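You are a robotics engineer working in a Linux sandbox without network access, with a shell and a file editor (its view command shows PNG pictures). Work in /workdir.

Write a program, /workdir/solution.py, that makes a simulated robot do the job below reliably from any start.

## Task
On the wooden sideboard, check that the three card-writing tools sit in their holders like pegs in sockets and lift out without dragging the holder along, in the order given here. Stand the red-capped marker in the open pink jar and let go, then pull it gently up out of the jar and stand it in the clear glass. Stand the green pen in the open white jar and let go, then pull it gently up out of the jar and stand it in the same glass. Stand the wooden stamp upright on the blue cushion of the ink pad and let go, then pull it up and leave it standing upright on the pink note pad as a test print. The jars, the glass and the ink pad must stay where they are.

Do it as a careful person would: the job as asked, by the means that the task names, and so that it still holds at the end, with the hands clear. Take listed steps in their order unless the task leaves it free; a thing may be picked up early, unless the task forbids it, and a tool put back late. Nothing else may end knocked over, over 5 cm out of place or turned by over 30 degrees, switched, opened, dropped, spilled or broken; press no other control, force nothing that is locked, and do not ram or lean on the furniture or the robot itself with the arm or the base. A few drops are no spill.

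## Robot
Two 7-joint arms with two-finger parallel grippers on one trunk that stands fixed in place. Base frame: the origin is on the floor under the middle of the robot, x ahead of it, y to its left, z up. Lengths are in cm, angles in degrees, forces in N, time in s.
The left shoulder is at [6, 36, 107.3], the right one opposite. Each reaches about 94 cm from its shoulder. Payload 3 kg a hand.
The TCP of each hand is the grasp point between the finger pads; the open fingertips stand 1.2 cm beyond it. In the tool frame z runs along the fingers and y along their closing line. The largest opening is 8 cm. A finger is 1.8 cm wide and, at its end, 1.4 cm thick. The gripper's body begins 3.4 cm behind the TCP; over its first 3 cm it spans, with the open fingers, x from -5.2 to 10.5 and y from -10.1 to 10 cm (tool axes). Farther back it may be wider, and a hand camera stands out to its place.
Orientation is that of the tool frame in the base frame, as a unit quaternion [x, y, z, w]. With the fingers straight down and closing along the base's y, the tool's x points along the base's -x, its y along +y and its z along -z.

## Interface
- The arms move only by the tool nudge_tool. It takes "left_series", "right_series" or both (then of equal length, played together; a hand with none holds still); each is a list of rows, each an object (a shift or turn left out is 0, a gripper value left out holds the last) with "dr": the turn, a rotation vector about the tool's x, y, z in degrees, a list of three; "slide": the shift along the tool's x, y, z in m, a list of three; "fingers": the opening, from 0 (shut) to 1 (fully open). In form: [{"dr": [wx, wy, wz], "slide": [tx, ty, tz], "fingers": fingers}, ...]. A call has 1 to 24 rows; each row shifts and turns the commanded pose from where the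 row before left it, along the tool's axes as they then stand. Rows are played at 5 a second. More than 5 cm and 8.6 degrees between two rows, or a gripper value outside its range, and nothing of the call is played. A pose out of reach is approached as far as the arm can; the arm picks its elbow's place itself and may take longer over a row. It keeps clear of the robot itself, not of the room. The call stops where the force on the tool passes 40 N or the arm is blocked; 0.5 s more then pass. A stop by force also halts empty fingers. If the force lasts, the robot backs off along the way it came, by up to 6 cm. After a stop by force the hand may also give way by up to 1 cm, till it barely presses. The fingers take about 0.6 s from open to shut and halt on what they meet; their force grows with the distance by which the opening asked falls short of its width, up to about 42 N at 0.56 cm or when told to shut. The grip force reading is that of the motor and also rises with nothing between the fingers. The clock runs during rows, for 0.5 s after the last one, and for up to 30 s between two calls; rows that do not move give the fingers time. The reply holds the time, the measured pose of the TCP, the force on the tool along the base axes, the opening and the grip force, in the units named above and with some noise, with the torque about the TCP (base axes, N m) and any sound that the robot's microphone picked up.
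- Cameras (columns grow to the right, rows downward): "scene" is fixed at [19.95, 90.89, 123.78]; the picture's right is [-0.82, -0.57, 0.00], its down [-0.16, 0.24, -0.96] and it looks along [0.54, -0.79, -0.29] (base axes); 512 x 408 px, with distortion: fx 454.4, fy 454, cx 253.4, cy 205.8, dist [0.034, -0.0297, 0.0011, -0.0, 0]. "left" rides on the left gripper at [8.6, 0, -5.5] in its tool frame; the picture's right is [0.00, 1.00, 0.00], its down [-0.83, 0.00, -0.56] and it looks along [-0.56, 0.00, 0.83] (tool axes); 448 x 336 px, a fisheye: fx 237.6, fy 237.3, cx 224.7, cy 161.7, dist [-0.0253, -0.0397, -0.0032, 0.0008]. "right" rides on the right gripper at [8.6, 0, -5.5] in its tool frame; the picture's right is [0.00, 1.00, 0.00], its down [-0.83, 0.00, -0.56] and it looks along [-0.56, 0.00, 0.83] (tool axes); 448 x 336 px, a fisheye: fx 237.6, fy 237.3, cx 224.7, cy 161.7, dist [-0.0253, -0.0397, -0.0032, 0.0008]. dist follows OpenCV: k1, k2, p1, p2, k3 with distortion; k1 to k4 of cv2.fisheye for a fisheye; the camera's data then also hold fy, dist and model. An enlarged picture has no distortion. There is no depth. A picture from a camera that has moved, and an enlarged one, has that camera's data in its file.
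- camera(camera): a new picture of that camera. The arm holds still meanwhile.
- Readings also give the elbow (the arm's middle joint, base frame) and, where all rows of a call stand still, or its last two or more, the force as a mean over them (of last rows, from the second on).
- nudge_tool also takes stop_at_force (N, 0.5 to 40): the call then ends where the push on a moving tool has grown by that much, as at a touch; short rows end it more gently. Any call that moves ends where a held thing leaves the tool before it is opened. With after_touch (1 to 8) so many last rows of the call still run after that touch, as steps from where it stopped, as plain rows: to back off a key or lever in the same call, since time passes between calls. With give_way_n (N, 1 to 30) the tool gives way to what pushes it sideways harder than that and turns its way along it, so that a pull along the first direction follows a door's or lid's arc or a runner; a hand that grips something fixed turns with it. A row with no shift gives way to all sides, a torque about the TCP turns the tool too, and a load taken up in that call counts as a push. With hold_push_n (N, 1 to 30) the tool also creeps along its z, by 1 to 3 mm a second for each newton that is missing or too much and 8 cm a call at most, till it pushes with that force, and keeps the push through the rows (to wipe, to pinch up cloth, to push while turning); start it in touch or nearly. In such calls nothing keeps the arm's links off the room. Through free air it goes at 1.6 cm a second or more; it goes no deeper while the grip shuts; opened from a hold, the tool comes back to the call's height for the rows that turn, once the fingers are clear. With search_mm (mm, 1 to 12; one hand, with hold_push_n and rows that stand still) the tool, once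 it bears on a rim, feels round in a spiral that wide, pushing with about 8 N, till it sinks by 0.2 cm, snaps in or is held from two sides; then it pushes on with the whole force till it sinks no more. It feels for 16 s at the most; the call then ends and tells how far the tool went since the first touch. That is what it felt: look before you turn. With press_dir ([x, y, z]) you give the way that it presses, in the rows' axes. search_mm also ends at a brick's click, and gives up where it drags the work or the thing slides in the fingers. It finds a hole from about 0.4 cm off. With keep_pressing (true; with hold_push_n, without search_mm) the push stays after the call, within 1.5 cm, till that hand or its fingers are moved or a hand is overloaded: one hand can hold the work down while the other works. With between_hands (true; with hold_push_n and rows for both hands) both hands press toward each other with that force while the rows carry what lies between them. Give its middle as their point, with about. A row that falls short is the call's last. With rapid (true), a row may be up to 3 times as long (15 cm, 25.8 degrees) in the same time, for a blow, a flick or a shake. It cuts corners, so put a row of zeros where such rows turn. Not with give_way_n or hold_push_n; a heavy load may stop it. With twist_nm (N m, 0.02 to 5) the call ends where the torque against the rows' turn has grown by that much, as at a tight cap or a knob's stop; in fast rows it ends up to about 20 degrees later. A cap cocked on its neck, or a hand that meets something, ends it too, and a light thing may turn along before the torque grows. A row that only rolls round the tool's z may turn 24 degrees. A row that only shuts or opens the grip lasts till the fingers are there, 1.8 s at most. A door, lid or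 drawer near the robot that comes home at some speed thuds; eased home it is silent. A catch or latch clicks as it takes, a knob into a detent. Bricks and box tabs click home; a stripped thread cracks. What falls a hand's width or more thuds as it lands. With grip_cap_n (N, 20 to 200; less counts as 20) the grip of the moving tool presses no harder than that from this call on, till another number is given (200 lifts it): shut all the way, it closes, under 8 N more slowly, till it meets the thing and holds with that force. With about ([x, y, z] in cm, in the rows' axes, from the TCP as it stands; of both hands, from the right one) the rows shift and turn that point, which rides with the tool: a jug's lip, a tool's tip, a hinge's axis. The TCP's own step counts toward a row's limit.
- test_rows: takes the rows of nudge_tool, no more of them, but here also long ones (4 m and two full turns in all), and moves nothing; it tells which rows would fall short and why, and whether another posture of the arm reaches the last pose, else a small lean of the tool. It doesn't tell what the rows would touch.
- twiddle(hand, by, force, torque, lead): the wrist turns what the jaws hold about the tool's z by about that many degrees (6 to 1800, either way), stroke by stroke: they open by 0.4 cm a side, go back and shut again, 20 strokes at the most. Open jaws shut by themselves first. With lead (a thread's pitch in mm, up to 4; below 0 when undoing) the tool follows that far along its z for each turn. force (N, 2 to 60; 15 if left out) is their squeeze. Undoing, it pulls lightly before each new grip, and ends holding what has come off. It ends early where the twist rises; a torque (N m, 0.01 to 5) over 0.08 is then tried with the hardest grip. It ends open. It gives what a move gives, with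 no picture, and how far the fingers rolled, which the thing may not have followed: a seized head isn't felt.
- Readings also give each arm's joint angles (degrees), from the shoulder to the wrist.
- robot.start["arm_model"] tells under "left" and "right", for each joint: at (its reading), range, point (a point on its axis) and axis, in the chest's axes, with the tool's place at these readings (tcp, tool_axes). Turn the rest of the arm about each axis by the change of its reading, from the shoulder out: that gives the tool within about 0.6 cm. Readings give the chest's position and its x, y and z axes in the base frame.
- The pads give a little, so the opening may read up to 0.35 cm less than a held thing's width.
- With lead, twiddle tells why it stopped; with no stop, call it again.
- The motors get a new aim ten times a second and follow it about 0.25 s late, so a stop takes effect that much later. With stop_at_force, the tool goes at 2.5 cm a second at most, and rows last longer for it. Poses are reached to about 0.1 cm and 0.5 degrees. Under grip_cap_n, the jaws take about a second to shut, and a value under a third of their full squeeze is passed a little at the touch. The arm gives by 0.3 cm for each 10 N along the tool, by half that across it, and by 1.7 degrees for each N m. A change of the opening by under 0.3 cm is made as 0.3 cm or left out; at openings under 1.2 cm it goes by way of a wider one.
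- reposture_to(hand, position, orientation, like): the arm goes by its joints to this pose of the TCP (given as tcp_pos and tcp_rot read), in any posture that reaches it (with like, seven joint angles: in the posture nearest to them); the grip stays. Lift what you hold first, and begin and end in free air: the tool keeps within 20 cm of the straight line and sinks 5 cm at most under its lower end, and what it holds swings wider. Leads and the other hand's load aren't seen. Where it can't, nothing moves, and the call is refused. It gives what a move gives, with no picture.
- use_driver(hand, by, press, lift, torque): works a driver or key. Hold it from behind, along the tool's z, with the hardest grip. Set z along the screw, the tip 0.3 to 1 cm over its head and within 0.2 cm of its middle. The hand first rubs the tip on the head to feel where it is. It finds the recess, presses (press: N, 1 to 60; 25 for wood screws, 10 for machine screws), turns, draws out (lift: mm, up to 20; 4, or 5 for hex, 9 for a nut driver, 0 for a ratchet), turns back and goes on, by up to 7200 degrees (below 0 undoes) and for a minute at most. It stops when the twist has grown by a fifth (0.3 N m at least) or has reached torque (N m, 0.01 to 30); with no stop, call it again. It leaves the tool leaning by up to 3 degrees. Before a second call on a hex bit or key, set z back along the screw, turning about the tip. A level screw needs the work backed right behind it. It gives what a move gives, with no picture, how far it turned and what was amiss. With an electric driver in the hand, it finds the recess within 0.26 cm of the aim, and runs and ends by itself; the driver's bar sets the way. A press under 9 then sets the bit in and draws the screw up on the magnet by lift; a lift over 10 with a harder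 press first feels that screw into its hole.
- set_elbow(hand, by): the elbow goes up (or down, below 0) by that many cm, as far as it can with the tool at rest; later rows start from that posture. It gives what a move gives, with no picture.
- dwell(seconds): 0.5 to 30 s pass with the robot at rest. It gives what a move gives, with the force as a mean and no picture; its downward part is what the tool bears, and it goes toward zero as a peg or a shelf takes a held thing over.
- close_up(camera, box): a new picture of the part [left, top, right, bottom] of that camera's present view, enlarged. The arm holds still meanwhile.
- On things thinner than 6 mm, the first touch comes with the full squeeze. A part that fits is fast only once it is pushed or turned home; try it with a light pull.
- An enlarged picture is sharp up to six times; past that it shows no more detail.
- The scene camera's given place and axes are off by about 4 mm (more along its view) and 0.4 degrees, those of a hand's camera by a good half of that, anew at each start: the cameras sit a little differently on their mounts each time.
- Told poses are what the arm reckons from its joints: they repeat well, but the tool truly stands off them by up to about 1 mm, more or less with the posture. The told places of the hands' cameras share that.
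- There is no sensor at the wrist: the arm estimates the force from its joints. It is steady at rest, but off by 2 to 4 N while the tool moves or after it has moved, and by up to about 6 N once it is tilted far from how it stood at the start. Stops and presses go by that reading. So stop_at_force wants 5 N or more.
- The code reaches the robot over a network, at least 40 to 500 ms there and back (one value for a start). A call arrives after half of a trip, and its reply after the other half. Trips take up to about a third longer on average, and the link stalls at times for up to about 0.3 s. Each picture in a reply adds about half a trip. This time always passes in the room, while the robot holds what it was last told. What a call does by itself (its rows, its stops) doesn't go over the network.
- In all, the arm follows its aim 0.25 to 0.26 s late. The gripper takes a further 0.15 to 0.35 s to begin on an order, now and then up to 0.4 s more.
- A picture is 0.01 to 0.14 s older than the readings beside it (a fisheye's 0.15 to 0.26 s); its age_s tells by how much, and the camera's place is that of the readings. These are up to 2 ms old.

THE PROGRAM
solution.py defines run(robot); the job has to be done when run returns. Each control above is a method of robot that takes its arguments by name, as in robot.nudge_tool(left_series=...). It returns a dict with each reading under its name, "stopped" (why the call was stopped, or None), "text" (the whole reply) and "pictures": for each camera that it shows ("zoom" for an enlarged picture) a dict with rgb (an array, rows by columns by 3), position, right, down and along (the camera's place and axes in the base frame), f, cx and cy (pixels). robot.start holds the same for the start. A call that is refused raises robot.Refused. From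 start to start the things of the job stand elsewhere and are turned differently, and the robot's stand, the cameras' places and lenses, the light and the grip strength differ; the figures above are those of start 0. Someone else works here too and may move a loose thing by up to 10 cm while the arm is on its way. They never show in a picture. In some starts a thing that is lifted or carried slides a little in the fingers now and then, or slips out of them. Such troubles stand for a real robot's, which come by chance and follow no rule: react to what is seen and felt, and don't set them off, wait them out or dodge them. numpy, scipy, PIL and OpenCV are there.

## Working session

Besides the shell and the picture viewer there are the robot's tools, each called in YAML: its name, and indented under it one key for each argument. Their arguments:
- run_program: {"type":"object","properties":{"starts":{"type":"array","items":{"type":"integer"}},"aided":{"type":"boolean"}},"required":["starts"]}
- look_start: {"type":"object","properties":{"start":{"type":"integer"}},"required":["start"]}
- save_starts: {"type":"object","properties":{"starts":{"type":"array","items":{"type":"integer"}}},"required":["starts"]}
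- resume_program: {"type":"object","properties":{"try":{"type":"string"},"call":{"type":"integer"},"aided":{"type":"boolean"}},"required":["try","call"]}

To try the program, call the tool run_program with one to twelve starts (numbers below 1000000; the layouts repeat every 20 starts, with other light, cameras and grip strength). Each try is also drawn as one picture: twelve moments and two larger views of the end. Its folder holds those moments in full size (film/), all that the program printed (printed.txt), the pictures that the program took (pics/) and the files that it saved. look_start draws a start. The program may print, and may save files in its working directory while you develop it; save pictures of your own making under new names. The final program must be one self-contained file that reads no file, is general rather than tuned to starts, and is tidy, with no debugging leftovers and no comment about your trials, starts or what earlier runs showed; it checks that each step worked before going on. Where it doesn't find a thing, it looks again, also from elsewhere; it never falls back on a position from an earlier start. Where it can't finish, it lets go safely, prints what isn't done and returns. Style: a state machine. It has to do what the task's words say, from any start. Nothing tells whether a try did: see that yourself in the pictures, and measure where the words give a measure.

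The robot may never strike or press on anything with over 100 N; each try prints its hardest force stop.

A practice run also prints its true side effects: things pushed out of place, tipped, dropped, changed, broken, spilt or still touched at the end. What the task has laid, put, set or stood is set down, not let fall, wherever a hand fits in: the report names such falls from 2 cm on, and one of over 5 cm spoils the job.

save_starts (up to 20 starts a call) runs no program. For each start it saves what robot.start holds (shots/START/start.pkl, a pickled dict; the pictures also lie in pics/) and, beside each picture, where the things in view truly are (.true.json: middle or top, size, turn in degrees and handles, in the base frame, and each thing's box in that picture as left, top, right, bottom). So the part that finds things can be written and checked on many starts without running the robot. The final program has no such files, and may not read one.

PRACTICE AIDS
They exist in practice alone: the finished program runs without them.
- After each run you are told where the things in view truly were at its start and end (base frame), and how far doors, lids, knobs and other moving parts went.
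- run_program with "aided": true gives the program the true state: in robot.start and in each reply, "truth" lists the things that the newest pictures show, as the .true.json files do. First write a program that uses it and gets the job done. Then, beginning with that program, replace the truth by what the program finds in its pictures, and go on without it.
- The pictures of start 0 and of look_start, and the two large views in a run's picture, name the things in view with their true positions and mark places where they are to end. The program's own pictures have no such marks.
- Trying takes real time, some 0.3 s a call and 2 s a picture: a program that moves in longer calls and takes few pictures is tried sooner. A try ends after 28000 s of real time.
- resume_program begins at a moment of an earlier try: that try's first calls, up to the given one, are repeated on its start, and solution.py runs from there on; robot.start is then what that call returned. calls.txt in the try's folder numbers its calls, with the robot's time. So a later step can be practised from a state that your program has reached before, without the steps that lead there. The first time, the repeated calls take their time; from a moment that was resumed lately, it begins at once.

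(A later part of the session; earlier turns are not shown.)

```bash
cd /workdir && cat src/4_vision.py src/5_planning.py
```

```text
# ------------------------------------------------------------------------------------ vision

RANDOM = np.random.default_rng(0)
WOOD = np.array([0.25, -0.05, -0.2])      # the logarithms of its red, green and blue, in neutral light


class View:
    """A picture, its camera, and how strongly each pixel shows each of the COLOURS.

    Colours are judged against the wood around them, which cancels the light and the colour cast.
    """

    def __init__(self, picture, robot_balls, correction=0.0):
        self.picture = picture
        self.eye = np.array(picture["position"], float) + correction
        self.axes = np.array([picture["right"], picture["down"], picture["along"]], float)
        self.rgb = np.asarray(picture["rgb"], np.float32)
        self.rows, self.columns = self.rgb.shape[:2]
        self.logs = np.log(cv2.GaussianBlur(self.rgb, (0, 0), 0.7) + 4)
        self.clear = self.unblocked(robot_balls)
        self.maps = None

    def project(self, points):
        local = (points - self.eye) @ self.axes.T
        x, y, z = local[..., 0], local[..., 1], local[..., 2]
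        k, radius = self.picture.get("dist"), np.hypot(x, y) + 1e-9
        if self.picture.get("model") == "fisheye":
            t = np.arctan2(radius, z)
            scale = t * np.polyval([k[3], k[2], k[1], k[0], 1], t * t) / radius
            x, y, ahead = x * scale, y * scale, t < 1.03
        else:
            ahead = z > 0.6 * radius
            x, y = x / np.maximum(z, 1e-3), y / np.maximum(z, 1e-3)
            if k is not None:
                r2 = x * x + y * y
                scale = np.polyval([k[4], k[1], k[0], 1], r2)
                x, y = (x * scale + 2 * k[2] * x * y + k[3] * (r2 + 2 * x * x),
                        y * scale + 2 * k[3] * x * y + k[2] * (r2 + 2 * y * y))
        f = self.picture["f"]
        pixels = np.stack([self.picture["cx"] + f * x, self.picture["cy"] + self.picture.get("fy", f) * y], -1)
        return np.where(ahead[..., None], pixels, -1e4).astype(np.float32)

    def unblocked(self, balls):
        """1 where the balls don't hide the view."""
        mask = np.ones((self.rows, self.columns), np.float32)
        distances = norm(balls[:, :3] - self.eye)
        for pixel, radius, distance in zip(self.project(balls[:, :3]), balls[:, 3], distances):
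            if distance > radius + 4.5 and pixel[0] > -1e4:
                size = self.picture["f"] * (radius * 1.1 + 0.4) / np.sqrt(distance ** 2 - radius ** 2)
                cv2.circle(mask, (int(pixel[0]), int(pixel[1])), int(size), 0, -1)
        return mask

    def behind(self, balls):
        """This view, less what the balls hide."""
        view = copy.copy(self)
        view.clear = self.clear * self.unblocked(balls)
        return view

    @staticmethod
    def pick(image, pixels):
        flat = pixels.reshape(-1, 2)
        block = np.resize(flat, (len(flat) // 1024 + 1, 1024, 2))
        values = cv2.remap(image, block, None, cv2.INTER_LINEAR)
        return values.reshape(-1, *image.shape[2:])[:len(flat)].reshape(pixels.shape[:-1] + image.shape[2:])

    def sees(self, pixels):
        return self.pick(self.clear, pixels) > 0.99

    def shows(self, colour, pixels):
        """How strongly the pixels show the colours with these indices."""
        return self.pick(self.maps, pixels + np.multiply.outer(colour, [0, self.rows]).astype(np.float32))

    @staticmethod
    def tones(logs):
        """Lightness, redness and yellowness."""
        return logs.mean(-1), logs[..., 0] - logs[..., 1], logs[..., 1] - logs[..., 2]

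    def wood(self, table_spots):
        """For each pixel, the colour of the bare top around it, with its shade and sheen."""
        pixels = self.project(table_spots)
        pixels = pixels[self.sees(pixels)]
        logs = self.pick(cv2.blur(self.logs, (3, 3)), pixels)
        _, red, yellow = self.tones(logs)
        bare = (red > 0.1) & (red < 0.5) & (yellow > -0.02) & (yellow < 0.4)
        if bare.sum() < 20:
            return np.median(self.logs) + WOOD
        bare = (np.abs(red - np.median(red[bare])) < 0.16) & (np.abs(yellow - np.median(yellow[bare])) < 0.18)
        rows, columns = grid((np.arange(21) + 0.5) * self.rows / 21, (np.arange(28) + 0.5) * self.columns / 28)
        nearest = np.argsort(norm(np.stack([columns, rows], -1)[:, None] - pixels[bare]), 1)[:, :50]
        return cv2.resize(np.median(logs[bare][nearest], 1).reshape(21, 28, 3), (self.columns, self.rows))

    def classify(self, table_spots):
        light, red, yellow = self.tones(self.logs - self.wood(table_spots))
        neutral = ramp(-red, 0.05, 0.14) * ramp(red, -0.5, -0.38) * ramp(-yellow, -0.08, 0) * ramp(yellow, -0.4, -0.28)
        burnt = ramp(self.rgb[..., 0], 225, 245)
        maps = {
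            "red": ramp(red, 0.12, 0.38),
            "white": np.maximum(neutral, burnt * ramp(-yellow, -0.05, 0.03)) * ramp(light, 0.05, 0.45),
            "green": ramp(-red - 0.7 * np.maximum(yellow, 0), 0.08, 0.22) * ramp(yellow, -0.04, 0.08),
            "dark": neutral * ramp(-light, -0.45, -0.15),
            "blue": ramp(-red, 0.15, 0.3) * ramp(-yellow, 0.22, 0.36),
            "pink": np.maximum(ramp(-yellow, 0.03, 0.12) * ramp(red, -0.26, -0.16), burnt) * ramp(light, 0.15, 0.45),
            "wood": ramp(yellow, 0.05, 0.14) * ramp(red, -0.2, -0.1) * ramp(light, -0.5, -0.15),
            "grey": neutral * ramp(light, -0.5, -0.1),
            "any": 0 * light,
        }
        self.maps = np.vstack([maps[colour] for colour in COLOURS]).astype(np.float32)
        return self

    def match(self, outline, poses, spread):
        """For each pose and outline sample: its colour contrast, its edge strength, and if it is seen."""
        point, normal = outline[:, :3], outline[:, 3:6]
        side, face, far, low, depth = (outline[:, i, None] for i in range(6, 11))
        colour = outline[:, 11]
        eye = carry(inverse(poses), self.eye[None])
        facing = unit(eye * [1, 1, 0])
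        across = np.cross(Z, facing)
        front = np.sign(((eye - point) * normal).sum(-1, keepdims=True))
        point = point + side * across + (face - front * far) * facing - front * low * Z
        normal = normal + np.sign(side) * across
        inner = self.project(carry(poses, point - np.minimum(spread, depth) * normal))
        outer = self.project(carry(poses, point + spread * normal))
        contrast = self.shows(colour, inner) - self.shows(colour, outer)
        step = norm(self.pick(self.logs, inner) - self.pick(self.logs, outer))
        return contrast, step / (step + 0.3), self.sees(inner) & self.sees(outer)


def agreement(views, outline, poses, spread):
    """How well the outline at each pose agrees with the views: in colour, in edges, and how much is seen."""
    coloured = outline[:, 11] != COLOURS.index("any")
    contrast, edges, seen = (np.array(part) for part in zip(*(v.match(outline, poses, spread) for v in views)))
    weight = seen * coloured
    colour = (contrast * weight).sum((0, 2)) / np.maximum(weight.sum((0, 2)), 0.6 * coloured.sum())
    edges = (edges * seen).sum((0, 2)) / np.maximum(seen.sum((0, 2)), 0.6 * len(outline))
    return colour, edges, seen.sum((0, 2)) / len(outline)


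def fit(views, outline, guess, about, freedom, finest=0.12, penalty=None):
    """The pose near the guess that agrees best with the views, by the cross-entropy method.

    freedom holds the likely shifts along and turns about the axes of the frame about.
    """
    freedom = np.asarray(freedom, float)
    mean, scatter = np.zeros(6), np.eye(6)

    def moved(steps):
        steps = steps * freedom
        return about @ pose(steps[..., :3], rotation(steps[..., 3:])) @ inverse(about) @ guess

    for spread in np.geomspace(max(finest, min(1.0, 0.7 * freedom[:3].max())), finest, 11).tolist() + [finest] * 3:
        steps = mean + RANDOM.standard_normal((240, 6)) @ scatter.T
        poses = moved(steps)
        colour, edges, _ = agreement(views, outline, poses, spread)
        score = colour + 0.7 * edges - 0.004 * (steps ** 2 * (freedom > 0)).sum(1)
        best = steps[np.argsort((penalty(poses) if penalty else 0) - score)[:24]]
        spreadness = 0.7 * np.cov(best.T) + 0.3 * scatter @ scatter.T
        mean, scatter = best.mean(0), np.linalg.cholesky(spreadness + 1e-6 * np.eye(6))
    return moved(mean)


def mount_error(view, hand, opening):
    """How far a hand's camera sits off its given place, in the tool frame, from where it shows the fingers."""
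    light, error = view.logs.mean(-1), np.zeros(3)
    for step, count, spread in ((0.1, 9, 2.0), (0.025, 5, 1.2)):
        errors = error + step * np.stack(grid(*[np.arange(-count, count + 1)] * 3), -1)
        scores = 0
        for side in (-1, 1):
            corners = carry(hand, (FINGER_EDGE + Y * opening / 2) * [1, side, 1])
            samples = np.linspace(corners[:-1], corners[1:], 8)[1:-1]
            inward = unit(np.diff(view.project(corners), axis=0))[:, ::-1] * np.float32([side, -side]) * spread
            pixels = view.project(samples - (errors @ hand[:3, :3].T)[:, None, None])
            scores = scores + np.tanh(view.pick(light, pixels + inward) - view.pick(light, pixels - inward)).mean((1, 2))
        error = errors[scores.argmax()]
    return error if scores.max() > 0.6 else np.zeros(3)


def find_sideboard(views):
    """Finds the back edge and the near end of the top, where its wood gives way to what is darker."""
    def drop(points, outward, spread):
        total, count = 0, 0
        for view in views:
            inner, outer = (view.project(points + d * outward) for d in (-spread, spread))
            seen = view.sees(inner) & view.sees(outer)
            inside, outside = view.pick(view.logs, inner), view.pick(view.logs, outer)
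            _, red, yellow = view.tones(inside)
            wooden = ramp(red, 0.1, 0.18) * ramp(yellow, 0, 0.06)
            total = total + (seen * wooden * np.clip(inside[..., 0] - outside[..., 0], -0.4, 0.4)).sum(-1)
            count = count + seen.sum(-1)
        return total, count

    def best_line(bearings, distances, spread):
        bearings, distances = grid(bearings, distances)
        normal, along = compass(bearings)[:, None], compass(bearings + 90)[:, None]
        points = normal * distances[:, None, None] + along * np.arange(-120, 120, 4.0)[:, None] + Z * Sideboard.HEIGHT
        total, count = drop(points, normal, spread)
        best = np.argmax(total / (count + 30))
        return bearings[best], distances[best]

    bearing, distance = best_line(np.arange(-70, 71, 1.5), np.arange(65, 125, 1.0), 1.2)
    bearing, distance = best_line(bearing + np.arange(-2, 2.1, 0.25), distance + np.arange(-2, 2.1, 0.25), 0.4)
    frame = turn(Z, bearing) @ pose([distance, 0, Sideboard.HEIGHT])
    ends = np.arange(0, 110, 0.5)
    lines = ends[:, None, None] * Y - np.arange(1, Sideboard.DEPTH - 1, 1.5)[:, None] * X
    total, count = drop(carry(frame, lines), frame[:3, 1], 1.0)
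    return Sideboard(frame, (-Sideboard.REACH, ends[np.argmax(total / (count + 15))]))


# ---------------------------------------------------------------------------------- planning

STICKS = ("marker", "pen")
TOOLS = STICKS + ("stamp",)
JARS = ("pink jar", "white jar")
CUPS = JARS + ("glass",)
PADS = ("ink pad", "note pad")
TIGHTEST = 0.35      # the least room that a plan may leave
ARM_MARGIN = 1.5     # more room for the arm's links, since it picks its elbow's place itself
SKIM = 0.12          # the fingertips' height over the top when they take something flat
STAND_OFF = 8.0      # from where the open hand comes in, and how far it backs off
OVER_RIM = 2.5       # how high a foot is held over a holder before it goes in
PLAY = 1.6           # between a tool and each open finger
GRIP_HEIGHTS = {"marker": (4.5, 3.3, 5.5, 2.0, 0.5), "pen": (4.5, 3.3, 5.2, 2.0, 0.5), "stamp": (6.0,)}
GRIP_ANGLES = (-90, -75, -60, -45, -30, 0, 25, 45, 52, 60, 70, 80, 90)
ROLLS = np.arange(0, 360, 15)


def opening_for(name):
    return 2 * (MODELS[name].radius + PLAY)


@dataclass
class World:
    """Where everything is believed to be."""
    board: Sideboard
    poses: dict = field(default_factory=dict)
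    inside: dict = field(default_factory=dict)      # the holder that each tool stands in or on

    def without(self, name):
        return World(self.board, {n: p for n, p in self.poses.items() if n != name})

    def guests(self, holder):
        return [name for name, where in self.inside.items() if holder and where == holder]

    def level(self, points):
        """The height of the top, or of the pad on it, under each point."""
        heights = np.zeros(points.shape[:-1])
        for name in set(PADS) & set(self.poses):
            local = carry(inverse(self.poses[name]), points)
            for centre, half in MODELS[name].boxes:
                over = (np.abs(local - centre) < half)[..., :2].all(-1)
                heights[over] = min(2 * half[2], MODELS[name].floor)
        return self.board.height + heights

    def gap(self, balls, skip=(), top=True):
        """The least distance of each set of balls from the wall, the sideboard and the things."""
        centres, radii = balls[..., :3], balls[..., 3]
        x, _, z = np.moveaxis(self.board.local(centres), -1, 0)
        gaps = self.board.WALL - x - radii
        if top:
            gaps = np.minimum(gaps, z - radii)
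        for name, where in self.poses.items():
            if name not in skip:
                near = norm(centres - origin(where)) - radii < 18
                distance = MODELS[name].distance(carry(inverse(where), centres[near])) - radii[near]
                gaps[near] = np.minimum(gaps[near], distance)
        return gaps.min(-1)

    def hand_gap(self, tools, opening, skip=()):
        """As gap, for the hand. Its fingers may come down to the top."""
        balls = carry_balls(tools, hand_balls(opening))
        fingers = balls.shape[-2] - len(PALM)
        return np.minimum(self.gap(balls[..., :fingers, :], skip, top=False), self.gap(balls[..., fingers:, :], skip))

    def sunk(self, tools, opening):
        """How far the poses have to rise for the fingertips to clear the top."""
        lowest = carry(tools, FINGERTIPS * [1, opening / 2 + 1.4, 1])[..., 2].min(-1)
        return np.maximum(self.board.height + SKIM - lowest, 0)


def eased(arm, tools, height):
    """The poses moved away from a shoulder that they are too near to, as they rise by this height."""
    outward = (origin(tools) - arm.shoulder) * [1, 1, 0]
    return shifted(tools, unit(outward) * ramp(-norm(outward), -44, -30)[..., None] * max(height - 2.5, 0))


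def backed_off(arm, tools, distance):
    return eased(arm, shifted(tools, distance * unit(0.7 * Z - axis_of(tools))), distance)


def rate(arm, world, tracks, gaps, opening):
    """The cost of each track of tool poses, and the joint angles along it. Its first pose is the crucial one."""
    costs, joints = np.full(len(tracks), np.inf), np.zeros(tracks.shape[:2] + (7,))
< truncated lines 292-298 >
...):
        if len(live):
            goals = tracks[live, k]
            joints[live, k], met = arm.follow(goals, joints[live, 0], 8) if k else arm.solve(goals)
            gaps[live] = np.minimum(gaps[live], world.gap(arm.balls(joints[live, k])) - ARM_MARGIN)
            live = live[met & (gaps[live] > TIGHTEST)]
    sweep = np.abs(joints[live] - joints[live, :1]).max((1, 2))
    costs[live] = (3 * ramp(-gaps[live], -2.5, 0) ** 2 + 2 * ramp(-arm.slack(joints[live]).min(1), -25, 0) ** 2
                   + 2 * ramp(sweep, 25, 70))
    return costs, joints


def foot_of(name, where):
    """The lower end of a tool's axis."""
    model = MODELS[name]
    return origin(where) + model.bottom * axis_of(where) * np.where(axis_of(where)[..., 2:] < 0, -1, 1)


def standing(name, foot, toward):
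    """The pose of a stick with this foot whose axis runs through the other point."""
    direction = unit(toward - foot)
    return aimed(foot - MODELS[name].bottom * direction, direction)


def ways_out(world, name, where, holder):
    """The rigid motions that take a tool from where it is into free air.

    A stick in a cup is first swung about its foot to the middle of the mouth, so that it comes out freely.
    """
    if holder not in CUPS:
        return pose(np.outer([1.5, 5, 9], Z))
    mouth = origin(world.poses[holder]) + Z * MODELS[holder].top
    foot = foot_of(name, where)
    old, new = unit(origin(where) - foot), unit(mouth - foot)
    swing = pose(foot + 0.3 * Z, rotation(np.degrees(np.cross(old, new)))) @ pose(-foot)
    return pose(np.array([0 * Z, (mouth - foot) * 0.6, mouth - foot + OVER_RIM * Z])) @ swing


@dataclass
class Pick:
    arm: Arm
    cost: float
    opening: float
    flipped: bool           # a stick is to stand on its z end
    track: np.ndarray       # the hand at the grip, at the stand-off, nearly there, and on its way out
    joints: np.ndarray
    grip: np.ndarray        # the hand in the frame of the tool as that is to stand


def picks(arm, world, name, aside=0.0, askew=0.0, play=PLAY):
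    """The ways for this arm to take the tool.

    Where a lying stick is hemmed in, the hand may come down aside of it or askew: the fingers draw it in line.
    """
    where, holder = world.poses[name], world.inside.get(name)
    slope = axis_of(where)[2]
    lying = abs(slope) < 0.1
    flips = [False] if name not in STICKS else [False, True] if abs(slope) < 0.4 else [slope < 0]
    heights = GRIP_HEIGHTS[name] if lying else GRIP_HEIGHTS[name][:2]
    flip, height, angle, roll = grid(flips, heights, GRIP_ANGLES, ROLLS[::6] if lying else ROLLS)
    upright = where @ turn(Y, 180 * flip)
    pinch = origin(upright) + height[:, None] * axis_of(upright)
    upright = pose(pinch + aside * np.cross(Z, axis_of(where))) @ turn(Z, askew) @ pose(-pinch) @ upright
    opening = min(8.0, 2 * (MODELS[name].radius + abs(aside) + play))
    tools = upright @ turn(Z, roll) @ pose(np.outer(height, Z)) @ turn(Y, 180 - angle) @ pose(-PAD * Z)
    rise = world.sunk(tools, opening)
    tools = shifted(tools, np.outer(rise, Z))
    way_out = [way @ tools if holder in CUPS else eased(arm, way @ tools, way[2, 3])
               for way in ways_out(world, name, where, holder)]
    tracks = np.stack([tools, backed_off(arm, tools, STAND_OFF), backed_off(arm, tools, 2.5)] + way_out, 1)
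    others = world.without(name)
    gaps = World(world.board, {name: where}).gap(carry_balls(tools, PALM), top=False) + 1
    if aside or askew:
        gaps = np.minimum(gaps, 3 * others.gap(carry_balls(upright, MODELS[name].balls()), top=False))
        gaps[world.board.inset(origin(upright)) < 2] = 0
    costs, joints = rate(arm, others, tracks, np.where(rise < 0.95, gaps, 0), opening)
    costs += 0.5 * np.abs(heights[0] - height) + 1.5 * ramp(np.abs(tools[:, 2, 1]), 0.1, 0.8)
    costs += 0.3 * np.abs(angle) / 90 + 0.8 * ramp(np.abs(angle), 60, 90) + 0.3 * rise
    costs += 0.8 * (flip != (name == "pen")) + 0.6 * abs(aside) + abs(askew) / 14 + (PLAY - play)
    grips = inverse(upright) @ tools
    order = [i for i in np.argsort(-costs) if np.isfinite(costs[i])]
    if name in STICKS:      # a round thing needs only the best roll of each grip
        order = {(flip[i], height[i], angle[i]): i for i in order}.values()
    return [Pick(arm, costs[i], opening, bool(flip[i]), tracks[i], joints[i], grips[i]) for i in order]


@dataclass
class Seats:
    """Poses in which a tool could be let go, the poses to come down from, and their costs."""
    holder: str
    poses: np.ndarray
    hovers: np.ndarray
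    costs: np.ndarray


def cup_seats(world, arms, name, holder):
    """Seats for a stick in a cup: leaning a little, clear of a stick that is there already."""
    cup, base = MODELS[holder], origin(world.poses[holder])
    floor_room, mouth_room = cup.bore - MODELS[name].radius, cup.mouth - MODELS[name].radius
    guests = [guest for guest in world.guests(holder) if guest != name]
    bearings = np.arange(0, 360, 30)
    if guests:
        low, high = grid(bearings, bearings)
        feet, mouths = 0.72 * floor_room * compass(low), 0.55 * mouth_room * compass(high)
    else:
        feet, mouths = -0.55 * floor_room * compass(bearings), 0.2 * mouth_room * compass(bearings)
    feet, mouths = base + feet + Z * cup.floor, base + mouths + Z * cup.top
    poses = standing(name, feet, mouths)
    hovers = shifted(poses, mouths + OVER_RIM * Z - feet)
    if guests:
        path = np.stack([shifted(poses, f * (origin(hovers) - origin(poses))) for f in (0, 0.3, 0.6)], 1)
        only = World(world.board, {n: world.poses[n] for n in guests})
        costs = -3 * only.gap(carry_balls(path, MODELS[name].balls()), top=False).min(1)
        best = np.argsort(costs)[:12]
        poses, hovers, costs = poses[best], hovers[best], costs[best] - costs.min()
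    else:
        rests = standing(name, base - floor_room * compass(bearings) + Z * cup.floor,
                         base + mouth_room * compass(bearings) + Z * cup.top)
        tops = origin(rests) + 5 * axis_of(rests)
        reach = np.min([norm(tops - arm.shoulder) for arm in arms], 0)
        room = world.gap(np.hstack([tops - 4 * Z, np.zeros((len(tops), 1))])[:, None], (name, holder), top=False)
        costs = 2 * ramp(-room, -10, -2) + (holder != "glass") * 5 * ramp(reach, 82, 96)
    rolls = turn(Z, ROLLS)
    return Seats(holder, (poses[:, None] @ rolls).reshape(-1, 4, 4), (hovers[:, None] @ rolls).reshape(-1, 4, 4),
                 np.repeat(costs, len(ROLLS)))


def pad_seats(world, holder):
    """Seats for the stamp on a pad, with its whole foot on the cushion or the paper."""
    half_turns = np.arange(0, 360, 180 if holder == "ink pad" else 90)
    along, yaw, half = grid((-0.8, 0, 0.8) if holder == "ink pad" else (0,), (-14, -7, 0, 7, 14), half_turns)
    poses = world.poses[holder] @ pose(np.outer(along, X) + Z * MODELS[holder].floor) @ turn(Z, yaw + half)
    return Seats(holder, poses, shifted(poses, 3.5 * Z), (yaw / 11) ** 2 + np.abs(along))


def spare_seats(world, arms, name, goal):
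    """Seats on the bare top from which a tool can be taken anew, in a better way, to the goal."""
    spots = world.board.spots(3.0)
    shoulder = min((arm.shoulder for arm in arms), key=lambda s: norm(s - origin(world.poses[goal])))
    room = world.gap(np.hstack([spots, np.zeros((len(spots), 1))])[:, None], (name,), top=False)
    room = np.minimum(room, world.board.inset(spots) + 1)
    costs = 4 * ramp(-room, -15, -5) + np.abs(norm(spots - shoulder) - 64) / 15
    best = [i for i in np.argsort(costs) if room[i] > 5][:12]
    index, swing = grid(np.array(best, int), np.arange(0, 360, 20))
    yaw = bearing_of(spots[index] - shoulder)
    if name not in STICKS:
        yaw += bearing_of(world.poses[goal][:3, 0]) - bearing_of(origin(world.poses[goal]) - shoulder)
    poses = pose(spots[index]) @ turn(Z, yaw + swing) @ MODELS[name].restings[0]
    costs = costs[index] + 2 * np.abs(np.sin(np.radians(swing)))
    return Seats(None, poses, shifted(poses, 7 * Z), costs)


@dataclass
class Place:
    cost: float
    seat: np.ndarray        # the thing when it is let go
    hover: np.ndarray       # the thing before it comes down
    joints: np.ndarray      # the arm at that time


def best_place(arm, world, name, grip, seats):
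    """The best way to bring the tool, held with this grip, into one of the seats; None if there is none."""
    poses, hovers, costs = seats.poses, seats.hovers, seats.costs
    if seats.holder is None and name in STICKS:      # roll it so that the fingers close level
        roll = turn(Z, -np.degrees(np.arctan2(-grip[0, 1], grip[1, 1])) + np.array([0, 180]))[:, None]
        poses, hovers, costs = (poses @ roll).reshape(-1, 4, 4), (hovers @ roll).reshape(-1, 4, 4), np.tile(costs, 2)
    if not len(poses):
        return None
    rise = world.sunk(poses @ grip, opening_for(name))
    poses = shifted(poses, np.outer(rise, Z))
    things = np.stack([poses, hovers, shifted(poses, (origin(hovers) - origin(poses)) / 2)], 1)
    tools = things @ grip
    tracks = np.concatenate([tools, np.stack([backed_off(arm, tools[:, 0], d) for d in (3, STAND_OFF)], 1)], 1)
    others = world.without(name)
    skip = [seats.holder] + world.guests(seats.holder)
    gaps = others.gap(carry_balls(things, MODELS[name].balls()), skip, top=False).min(1)
    rated, joints = rate(arm, others, tracks, np.where(rise < 0.8, gaps, 0), opening_for(name))
    lean = unit(axis_of(poses) * [1, 1, 0])
    onto_palm = ramp(-(lean * axis_of(tools[:, 0])).sum(1), 0, 0.7) * (seats.holder in CUPS)
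    costs = costs + rated + rise + 0.5 * onto_palm
    best = costs.argmin()
    return Place(costs[best], poses[best], hovers[best], joints[best, 1]) if np.isfinite(costs[best]) else None


def best_pick(arms, world, name, seats, extra_cost):
    """The pick that is cheapest together with the placing that it allows, and that cost."""
    best, least, placings = None, np.inf, {}
    manners = [[(0, 0, PLAY)]]
    if name in STICKS and abs(axis_of(world.poses[name])[2]) < 0.1:
        manners.append(list(itertools.product((-2, -1, 0, 1, 2), (-24, -12, 0, 12, 24), (0.9,))))
    for manner in manners:
        if least < 4.5:
            break
        options = [pick for arm in arms for way in manner for pick in picks(arm, world, name, *way)]
        for pick in sorted(options, key=lambda pick: pick.cost + extra_cost(pick))[:250]:
            cost = pick.cost + extra_cost(pick)
            if cost + seats.costs.min(initial=np.inf) + 0.15 >= least:
                break
            key = pick.arm.name, (pick.grip.round(1) + 0.0).tobytes()
            if key not in placings:
                placings[key] = best_place(pick.arm, world, name, pick.grip, seats)
            if placings[key] and cost + placings[key].cost < least:
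                best, least = pick, cost + placings[key].cost
    return best, least


def body_balls(arm, joints, opening, load):
    hand = hand_balls(opening) if load is None else np.vstack([hand_balls(opening), load])
    return np.concatenate([arm.balls(joints), carry_balls(arm.chain(joints)[0], hand)], -2)


def room_for(arm, world, joints, opening, load, rival):
    """The room that the postures leave to the world and to the balls of the other arm."""
    balls = body_balls(arm, joints, opening, load)
    coarse = np.concatenate([balls[..., :12:2, :], carry_balls(arm.chain(joints)[0], HAND_ROUGHLY)], -2)
    between = norm(coarse[..., :, None, :3] - rival[:, :3]) - coarse[..., 3:] - rival[:, 3]
    return np.minimum(world.gap(balls), between.min((-1, -2)))


def route(arm, world, start, end, opening, load, rival):
    """Postures from start to end, with free straight ways between them; None if there are none."""
    fractions = np.linspace(0, 1, 26)[:, None]
    bump = np.minimum(1, 5 * np.minimum(fractions, 1 - fractions))
    ends = room_for(arm, world, np.array([start, end]), opening, load, rival)
    wanted = np.minimum(np.minimum(ends[0] + 12 * fractions[:, 0], ends[1] + 12 * (1 - fractions[:, 0])), 4)
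    for count, scatter in ((1, 0), (60, 7), (200, 16)):
        detours = RANDOM.normal(0, scatter, (count, 1, 7)) * [1, 1, 0.7, 1.3, 1, 1.3, 1]
        detours[..., 1] -= scatter * 1.3
        paths = np.clip(start + fractions * (end - start) + bump * detours, arm.low + 1, arm.high - 1)
        room = room_for(arm, world, paths, opening, load, rival)
        costs = 3 * np.maximum(wanted - room, 0).max(1) + norm(detours[:, 0]) / 40
        if load is not None:
            tools = origin(arm.chain(paths)[0])
            inset = world.board.inset(tools)
            costs += 0.15 * np.maximum(np.minimum(inset[0, [0, -1]].min(), 6) - inset, 0).max(1)
        costs[room.min(1) < min(ends.min() - 0.3, 1.0)] = np.inf
        best = costs.argmin()
        if costs[best] < (0.6, 2.0, np.inf)[(scatter > 0) + (scatter > 10)]:
            return list(paths[best, [5, 20]]) * (scatter > 0) + [end]
    return None


def viewpoints(arm, world, target, skip, joints, load, rival, slant, nearest, earlier):
    """Postures from which the arm's camera looks at the target point, best first.

    slant and nearest are the preferred angle from the vertical and distance; earlier holds places of the
    camera to keep away from.
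    """
    sideways = (0,) if load is None else (-24, 24)
    bearing, zenith, farther, pitch, yaw = grid(np.arange(0, 360, 20), (15, 30, 45, 58), (0, 7), (0, 18), sideways)
    sight = turn(Z, bearing) @ turn(Y, 180 - zenith)
    eyes = target - (nearest + farther[:, None]) * axis_of(sight)
    tools = pose(eyes) @ sight @ turn(Y, -pitch) @ turn(X, yaw) @ inverse(CAMERA)
    line = eyes[:, None] + np.linspace(0.3, 1, 12)[:, None] * (target - eyes)[:, None]
    hidden = world.gap(np.concatenate([line, np.zeros(line.shape[:2] + (1,))], -1), skip, top=False)
    postures, met = arm.solve(tools)
    room = room_for(arm, world, postures, 8.0, load, rival)
    costs = (np.abs(zenith - slant) / 20 + farther / 14 + pitch / 60 + 2 * ramp(-hidden, -3, 0)
             + norm(postures - joints) / 150 + ramp(-arm.slack(postures), -20, 0) + ramp(-room, -6, -2))
    for eye in earlier:
        costs += 5 * ramp(unit(eyes - target) @ unit(eye - target), np.cos(np.radians(60)), np.cos(np.radians(15)))
    return [postures[i] for i in np.argsort(costs) if met[i] and room[i] > 2][:5]


def rest_posture(arm, board, eye):
    """A posture that is out of the other arm's way and out of the view of the camera at this place."""
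    side, outward = np.sign(arm.shoulder[1]), np.array([65, 80, 52, 95])
    postures = np.tile([0.0, -35, 0, 135, 0, 80, 0], (len(outward), 1))
    postures[:, 0] = side * (max(side * board.bearing, -20) + outward) * np.sign(arm.axes[0, 2])
    sight = np.linspace(eye, board.spots(10).mean(0) + 30 * board.frame[:3, 1], 20)
    balls = body_balls(arm, postures, 8.0, None)
    room = (norm(balls[:, :, None, :3] - sight) - balls[..., 3:]).min((1, 2))
    return postures[np.minimum(room, 14).argmax()]
```

```bash
cd /workdir && sed -n 78,98p src/5_planning.py; cat src/6_finding.py src/7_rig.py
```

```text
def backed_off(arm, tools, distance):
    return eased(arm, shifted(tools, distance * unit(0.7 * Z - axis_of(tools))), distance)


def rate(arm, world, tracks, gaps, opening):
    """The cost of each track of tool poses, and the joint angles along it. Its first pose is the crucial one."""
    costs, joints = np.full(len(tracks), np.inf), np.zeros(tracks.shape[:2] + (7,))
    wrists = origin(tracks) - 21 * axis_of(tracks)
    live = np.flatnonzero((gaps > TIGHTEST) & (norm(wrists - arm.shoulder).max(1) < 81))
    for k in range(tracks.shape[1]):
        if len(live):
            gaps[live] = np.minimum(gaps[live], world.hand_gap(tracks[live, k], opening))
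            live = live[gaps[live] > TIGHTEST]
    for k in range(tracks.shape[1]):
        if len(live):
            goals = tracks[live, k]
            joints[live, k], met = arm.follow(goals, joints[live, 0], 8) if k else arm.solve(goals)
            gaps[live] = np.minimum(gaps[live], world.gap(arm.balls(joints[live, k])) - ARM_MARGIN)
            live = live[met & (gaps[live] > TIGHTEST)]
    sweep = np.abs(joints[live] - joints[live, :1]).max((1, 2))
    costs[live] = (3 * ramp(-gaps[live], -2.5, 0) ** 2 + 2 * ramp(-arm.slack(joints[live]).min(1), -25, 0) ** 2
# ---------------------------------------------------------------------------- finding things

FAINT = 0.4          # the score under which a thing counts as not seen,
CLEAR = 0.6          # and that over which it counts as plainly seen
NEAR = 17.0          # how far around its last place a thing is looked for first


@dataclass
class Sighting:
    pose: np.ndarray
    holder: str = None
    score: float = 0.0
    seen: float = 0.0       # how many views of the whole outline the score rests on


def unhidden(views, world, name):
    """The views, less what other things hide of this one, or, for the glass, show through it."""
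    point = origin(world.poses[name])
    solid = set(world.poses) & set(TOOLS + JARS) - {name, world.inside.get(name)}
    return [view.behind(np.vstack([np.zeros((0, 4))] + [
        carry_balls(world.poses[other], MODELS[other].balls()) for other in solid
        if name == "glass" or norm(origin(world.poses[other]) - view.eye) < norm(point - view.eye) - 2])) for view in views]


def bare_outline(world, name, where, holder):
    """The part of a thing's outline that its holder leaves in sight."""
    outline = MODELS[name].outline
    if holder not in CUPS:
        return outline
    return outline[carry(where, outline[:, :3])[:, 2] > world.board.height + MODELS[holder].opaque + 0.3]


def graded(views, world, name, where, holder):
    colour, edges, seen = agreement(views, bare_outline(world, name, where, holder), where[None], 0.5)
    return Sighting(where, holder, colour[0] + 0.3 * edges[0], seen[0])


def rests_level(world, name, where, holder):
    """Whether the thing rests on one level, so that a single view tells its pose."""
    if name not in TOOLS:
        return True
    return holder not in CUPS and np.ptp(world.level(carry(where, MODELS[name].balls()[:, :3]))) < 0.1


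def pad_under(world, name, where):
    """The pad on whose cushion or paper the stamp stands upright, if any."""
    if name == "stamp" and axis_of(where)[2] > 0.97:
        for pad in set(PADS) & set(world.poses):
            if (np.abs(origin(inverse(world.poses[pad]) @ where)[:2]) < (2.2, 1.6 if pad == "ink pad" else 2.2)).all():
                return pad
    return None


def refined(views, world, name, where, holder, slack):
    """The best sighting within about slack of this pose."""
    model = MODELS[name]
    outline = bare_outline(world, name, where, holder)
    finest = min(0.5, min(norm(view.eye - origin(where)) for view in views) / 150)
    if holder in CUPS:
        cup, base = MODELS[holder], origin(world.poses[holder])

        def misfit(poses):
            foot = foot_of(name, poses) - base
            mouth = foot + axis_of(poses) * ((cup.top - foot[:, 2]) / axis_of(poses)[:, 2])[:, None]
            return 0.3 * ((foot[:, 2] - cup.floor) ** 2 + np.maximum(norm(foot[:, :2]) + model.radius - cup.bore - 0.5, 0) ** 2
                          + np.maximum(norm(mouth[:, :2]) + model.radius - cup.mouth, 0) ** 2)

        about = where @ pose(outline[:, :3].mean(0))
        best = fit(views, outline, where, about, slack * np.array([1, 1, 0.5, 9, 9, 0]), finest, misfit)
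    elif len(views) > 1 and not rests_level(world, name, where, holder):
        best = fit(views, outline, where, where, slack * np.array([1, 1, 1, 9, 9, 9 * (name not in STICKS)]), finest)
    else:
        freedom = slack * np.array([1, 1, 0, 0, 0, 12 * bool(model.symmetry)])
        best = fit(views, outline, where, pose(origin(where)), freedom, finest)
    return graded(views, world, name, best, holder if holder in CUPS else pad_under(world, name, best))


def rough_scores(views, outline, poses):
    return np.concatenate([np.dot((1, 0.3), agreement(views, outline, block, 0.7)[:2])
                           for block in np.array_split(poses, 1 + len(poses) // 4000)])


def poses_on_top(views, world, name, spots, resting):
    """The poses, resting this way, that put the thing's key colour on a spot where the views show it."""
    model = MODELS[name]
    colour, point = COLOURS.index(model.key[0]), carry(resting, model.key[1][None])[0]
    if name in TOOLS:
        spots = np.column_stack([spots[:, :2], world.level(spots)])

    def shown(points):
        pixels = [view.project(points + Z * point[2]) for view in views]
        seen = np.array([view.sees(p) for view, p in zip(views, pixels)])
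        return (np.array([view.shows(colour, p) for view, p in zip(views, pixels)]) * seen).sum(0) / np.maximum(seen.sum(0), 1)

    hint = shown(spots)
    spots, hint = spots[hint > 0.2], hint[hint > 0.2]
    hint -= 0.6 * shown(spots[:, None] + 7.5 * compass(np.arange(0, 360, 60))).mean(1)
    turns = turn(Z, np.arange(0, model.symmetry or 1, 12)) @ pose(-point * [1, 1, 0]) @ resting
    return (pose(spots[np.argsort(-hint)[:700 if model.symmetry else 3000]])[:, None] @ turns).reshape(-1, 4, 4)


def on_top(views, world, name, spots, count, avoid=()):
    """The likeliest sightings of the thing on the top, clear of the cups and of the places to avoid."""
    model = MODELS[name]
    poses = np.concatenate([poses_on_top(views, world, name, spots, resting) for resting in model.restings])
    for place in [origin(world.poses[cup]) for cup in CUPS if cup in world.poses and cup != name] + list(avoid):
        poses = poses[norm((origin(poses) - place)[:, :2]) > (5.0 if name in CUPS else 3.3)]
    scores = rough_scores(views, model.outline[::3], poses) if len(poses) else np.zeros(1)
    found = []
    while len(found) < count and scores.max() > 0.1:
        guess = poses[scores.argmax()]
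        found.append(refined(views, world, name, guess, None, 0.7))
        distance, angle = apart(poses, guess)
        scores[(distance < 5) & ((angle < 80) | (model.symmetry < 360))] = 0
    return found


def in_cup(views, world, name, holder):
    """The likeliest sightings of a stick in the cup, one for either end up."""
    cup, base, radius = MODELS[holder], origin(world.poses[holder]), MODELS[name].radius
    low, high, out = grid(np.arange(0, 360, 45), np.arange(0, 360, 15), (0.4, 0.9))
    upright = standing(name, base + (cup.bore - radius) * compass(low) + Z * cup.floor,
                       base + out[:, None] * (cup.mouth - radius) * compass(high) + Z * cup.top)
    found = []
    for poses in (upright, upright @ turn(Y, 180)):
        scores = rough_scores(views, bare_outline(world, name, poses[0], holder), poses)
        if scores.max() > 0.2:
            found.append(refined(views, world, name, poses[scores.argmax()], holder, 0.5))
    return found


def best_sighting(views, world, name, near=None, avoid=()):
    """Where the views show the thing most likely: near this point, or anywhere on the sideboard."""
    def around(points):
        return np.full(points.shape[:-1], True) if near is None else norm((points - near)[..., :2]) < NEAR

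    spots = world.board.spots(0.6)
    found = on_top(views, world, name, spots[around(spots)], 2, avoid)
    for cup in CUPS:
        if name in STICKS and cup in world.poses and around(origin(world.poses[cup])):
            found += in_cup(views, world, name, cup)
    return max(found, key=lambda sighting: sighting.score, default=Sighting(pose()))


def redness(views, where):
    """How much redder than its neck the label of a jar is."""
    values = []
    for view in views:
        around = compass(bearing_of(view.eye - origin(where)) + np.linspace(-55, 55, 12))
        label, neck = (view.project(origin(where) + radius * around + np.array(heights)[:, None, None] * Z)
                       for radius, heights in ((3.0, (1.4, 2.2, 3.0, 3.8)), (2.6, (5.9, 6.4))))
        if view.sees(label).mean() > 0.6 and view.sees(neck).mean() > 0.6:
            label, neck = (np.median(view.tones(view.pick(view.logs, p[view.sees(p)]))[1]) for p in (label, neck))
            values.append(label - neck)
    return np.mean(values) if values else 0.1


def in_hand(view, load, hand, slack):
    """The grip that the picture of the hand's own camera shows, within about slack of the believed one."""
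    outline, guess = MODELS[load.name].outline, load.pose(hand)
    along = axis_of(guess)
    across = unit(np.cross(hand[:3, 1], along))
    about = pose(origin(hand) + PAD * axis_of(hand), np.column_stack([across, np.cross(along, across), along]))
    freedom = slack * np.array([0.4, 0.15, 1, 1.5, 7, 0 if load.name in STICKS else 5])
    best = fit([view], outline, guess, about, freedom, 0.1)
    colour, edges, _ = agreement([view], outline, best[None], 0.3)
    return inverse(best @ turn(Y, 180 * load.flipped)) @ hand, colour[0] + 0.3 * edges[0]


# --------------------------------------------------------------------------------- the robot

class Setback(Exception):
    """A move didn't go as planned."""


class Missing(Setback):
    """A thing is nowhere to be seen."""

    def __init__(self, name):
        super().__init__(f"the {name} is nowhere to be seen")
        self.name = name


@dataclass
class Load:
    """A tool in a hand."""
    arm: Arm
    name: str
    grip: np.ndarray        # the hand in the frame of the tool as that is to stand
    flipped: bool

    def balls(self):
        return carry_balls(inverse(self.grip), MODELS[self.name].balls())

    def pose(self, hand):
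        return hand @ inverse(self.grip) @ turn(Y, 180 * self.flipped)


class Rig:
    """Moves the arms and takes pictures, and keeps the latest readings."""

    def __init__(self, robot):
        self.robot = robot
        self.readings = dict(robot.start)
        self.arms = [Arm(name, robot.start) for name in ("left", "right")]
        self.active = None
        self.load = None
        self.mount_errors = {arm.name: mount_error(self.view(robot.start["pictures"][arm.name]), self.tool(arm),
                                                   self.opening(arm)) for arm in self.arms}

    def call(self, control, **arguments):
        try:
            reply = getattr(self.robot, control)(**arguments)
        except self.robot.Refused as refusal:
            raise Setback(f"{control} was refused: {refusal}") from refusal
        self.readings.update(reply)
        return reply

    def tool(self, arm):
        turned = Rotation.from_quat(self.readings[f"{arm.name}_tcp_rot"]).as_matrix()
        return pose(self.readings[f"{arm.name}_tcp_pos"], turned)

    def joints(self, arm):
        return np.array(self.readings[f"{arm.name}_joint angles"], float)

    def opening(self, arm):
        return self.readings[f"{arm.name}_grip_width"]

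    def other(self, arm):
        return self.arms[arm is self.arms[0]]

    def balls(self, arm):
        return np.vstack([arm.balls(self.joints(arm)), carry_balls(self.tool(arm), hand_balls(self.opening(arm)))])

    def rival(self, arm):
        """Balls that roughly fill out the other arm."""
        other = self.other(arm)
        return np.vstack([other.balls(self.joints(other)), carry_balls(self.tool(other), HAND_ROUGHLY)])

    def view(self, picture, camera=None):
        correction = sum(self.tool(arm)[:3, :3] @ self.mount_errors[camera] for arm in self.arms if arm.name == camera)
        return View(picture, np.vstack([self.balls(arm) for arm in self.arms]), correction)

    def photo(self, camera):
        return self.view(self.call("camera", camera=camera)["pictures"][camera], camera)

    def glide(self, arm, goals, pace=1.5, guard=None):
        """Moves the hand along straight lines, by pace in each row. Returns why it stopped short, or None."""
        poses = [self.tool(arm)]
        for goal in goals:
            distance, angle = apart(poses[-1], goal)
            count = int(np.ceil(max(distance / pace, angle / min(6, 4 * pace), 0.5)))
            poses += list(blend(poses[-1], goal, np.arange(1, count + 1) / count))
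        steps = inverse(np.array(poses[:-1])) @ np.array(poses[1:])
        rows = [{"slide": (origin(step) / 100).tolist(), "dr": rotation_vector(step[:3, :3]).tolist()} for step in steps]
        for first in range(0, len(rows), 24):
            options = {f"{arm.name}_series": rows[first:first + 24], **({"stop_at_force": guard} if guard else {})}
            stopped = self.call("nudge_tool", **options)["stopped"]
            if stopped:
                return stopped
        return None

    def reach(self, arm, goals, pace=1.5, guard=None):
        """As glide, but the hand has to arrive."""
        stopped = self.glide(arm, goals, pace, guard)
        if not stopped and apart(self.tool(arm), goals[-1])[0] > 0.2:
            stopped = self.glide(arm, goals[-1:], pace, guard)
        distance, angle = apart(self.tool(arm), goals[-1])
        if stopped or distance > 0.5 or angle > 2.5:
            raise Setback(f"the {arm.name} hand ended {distance:.1f} cm and {angle:.0f} degrees short ({stopped})")

    def swing(self, arm, postures):
        """Moves the arm by its joints through the postures."""
        for goal in postures:
            start = self.joints(arm)
            count = int(np.ceil((np.abs(goal - start) / [50, 40, 50, 50, 60, 60, 110]).max()))
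            for joints in np.linspace(start, goal, count + 1)[1:]:
                tool = arm.chain(joints)[0]
                stopped = self.call("reposture_to", hand=arm.name, position=origin(tool).tolist(), like=joints.tolist(),
                                    orientation=Rotation.from_matrix(tool[:3, :3]).as_quat().tolist())["stopped"]
                if stopped:
                    raise Setback(f"the {arm.name} arm was stopped on its way ({stopped})")

    def load_balls(self, arm):
        return self.load.balls() if self.load and self.load.arm is arm else None

    def travel(self, arm, world, postures):
        """Takes the arm to the first of the postures that it has a free way to."""
        for posture in postures:
            way = route(arm, world, self.joints(arm), posture, self.opening(arm), self.load_balls(arm), self.rival(arm))
            if way:
                return self.swing(arm, way)
        raise Setback(f"the {arm.name} arm has no free way")

    def park(self, arm, world):
        posture = rest_posture(arm, world.board, np.array(self.robot.start["pictures"]["scene"]["position"]))
        if np.abs(posture - self.joints(arm)).max() > 10:
            self.travel(arm, world, [posture])

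    def take_turn(self, arm, world):
        """Makes room for this arm to work."""
        if self.active is not arm:
            self.park(self.other(arm), world)
            self.active = arm

    def set_fingers(self, arm, opening, rows=4):
        self.call("nudge_tool", **{f"{arm.name}_series": [{"fingers": min(1.0, opening / 8)}] * rows})

    def wait(self, seconds):
        self.call("dwell", seconds=seconds)
```

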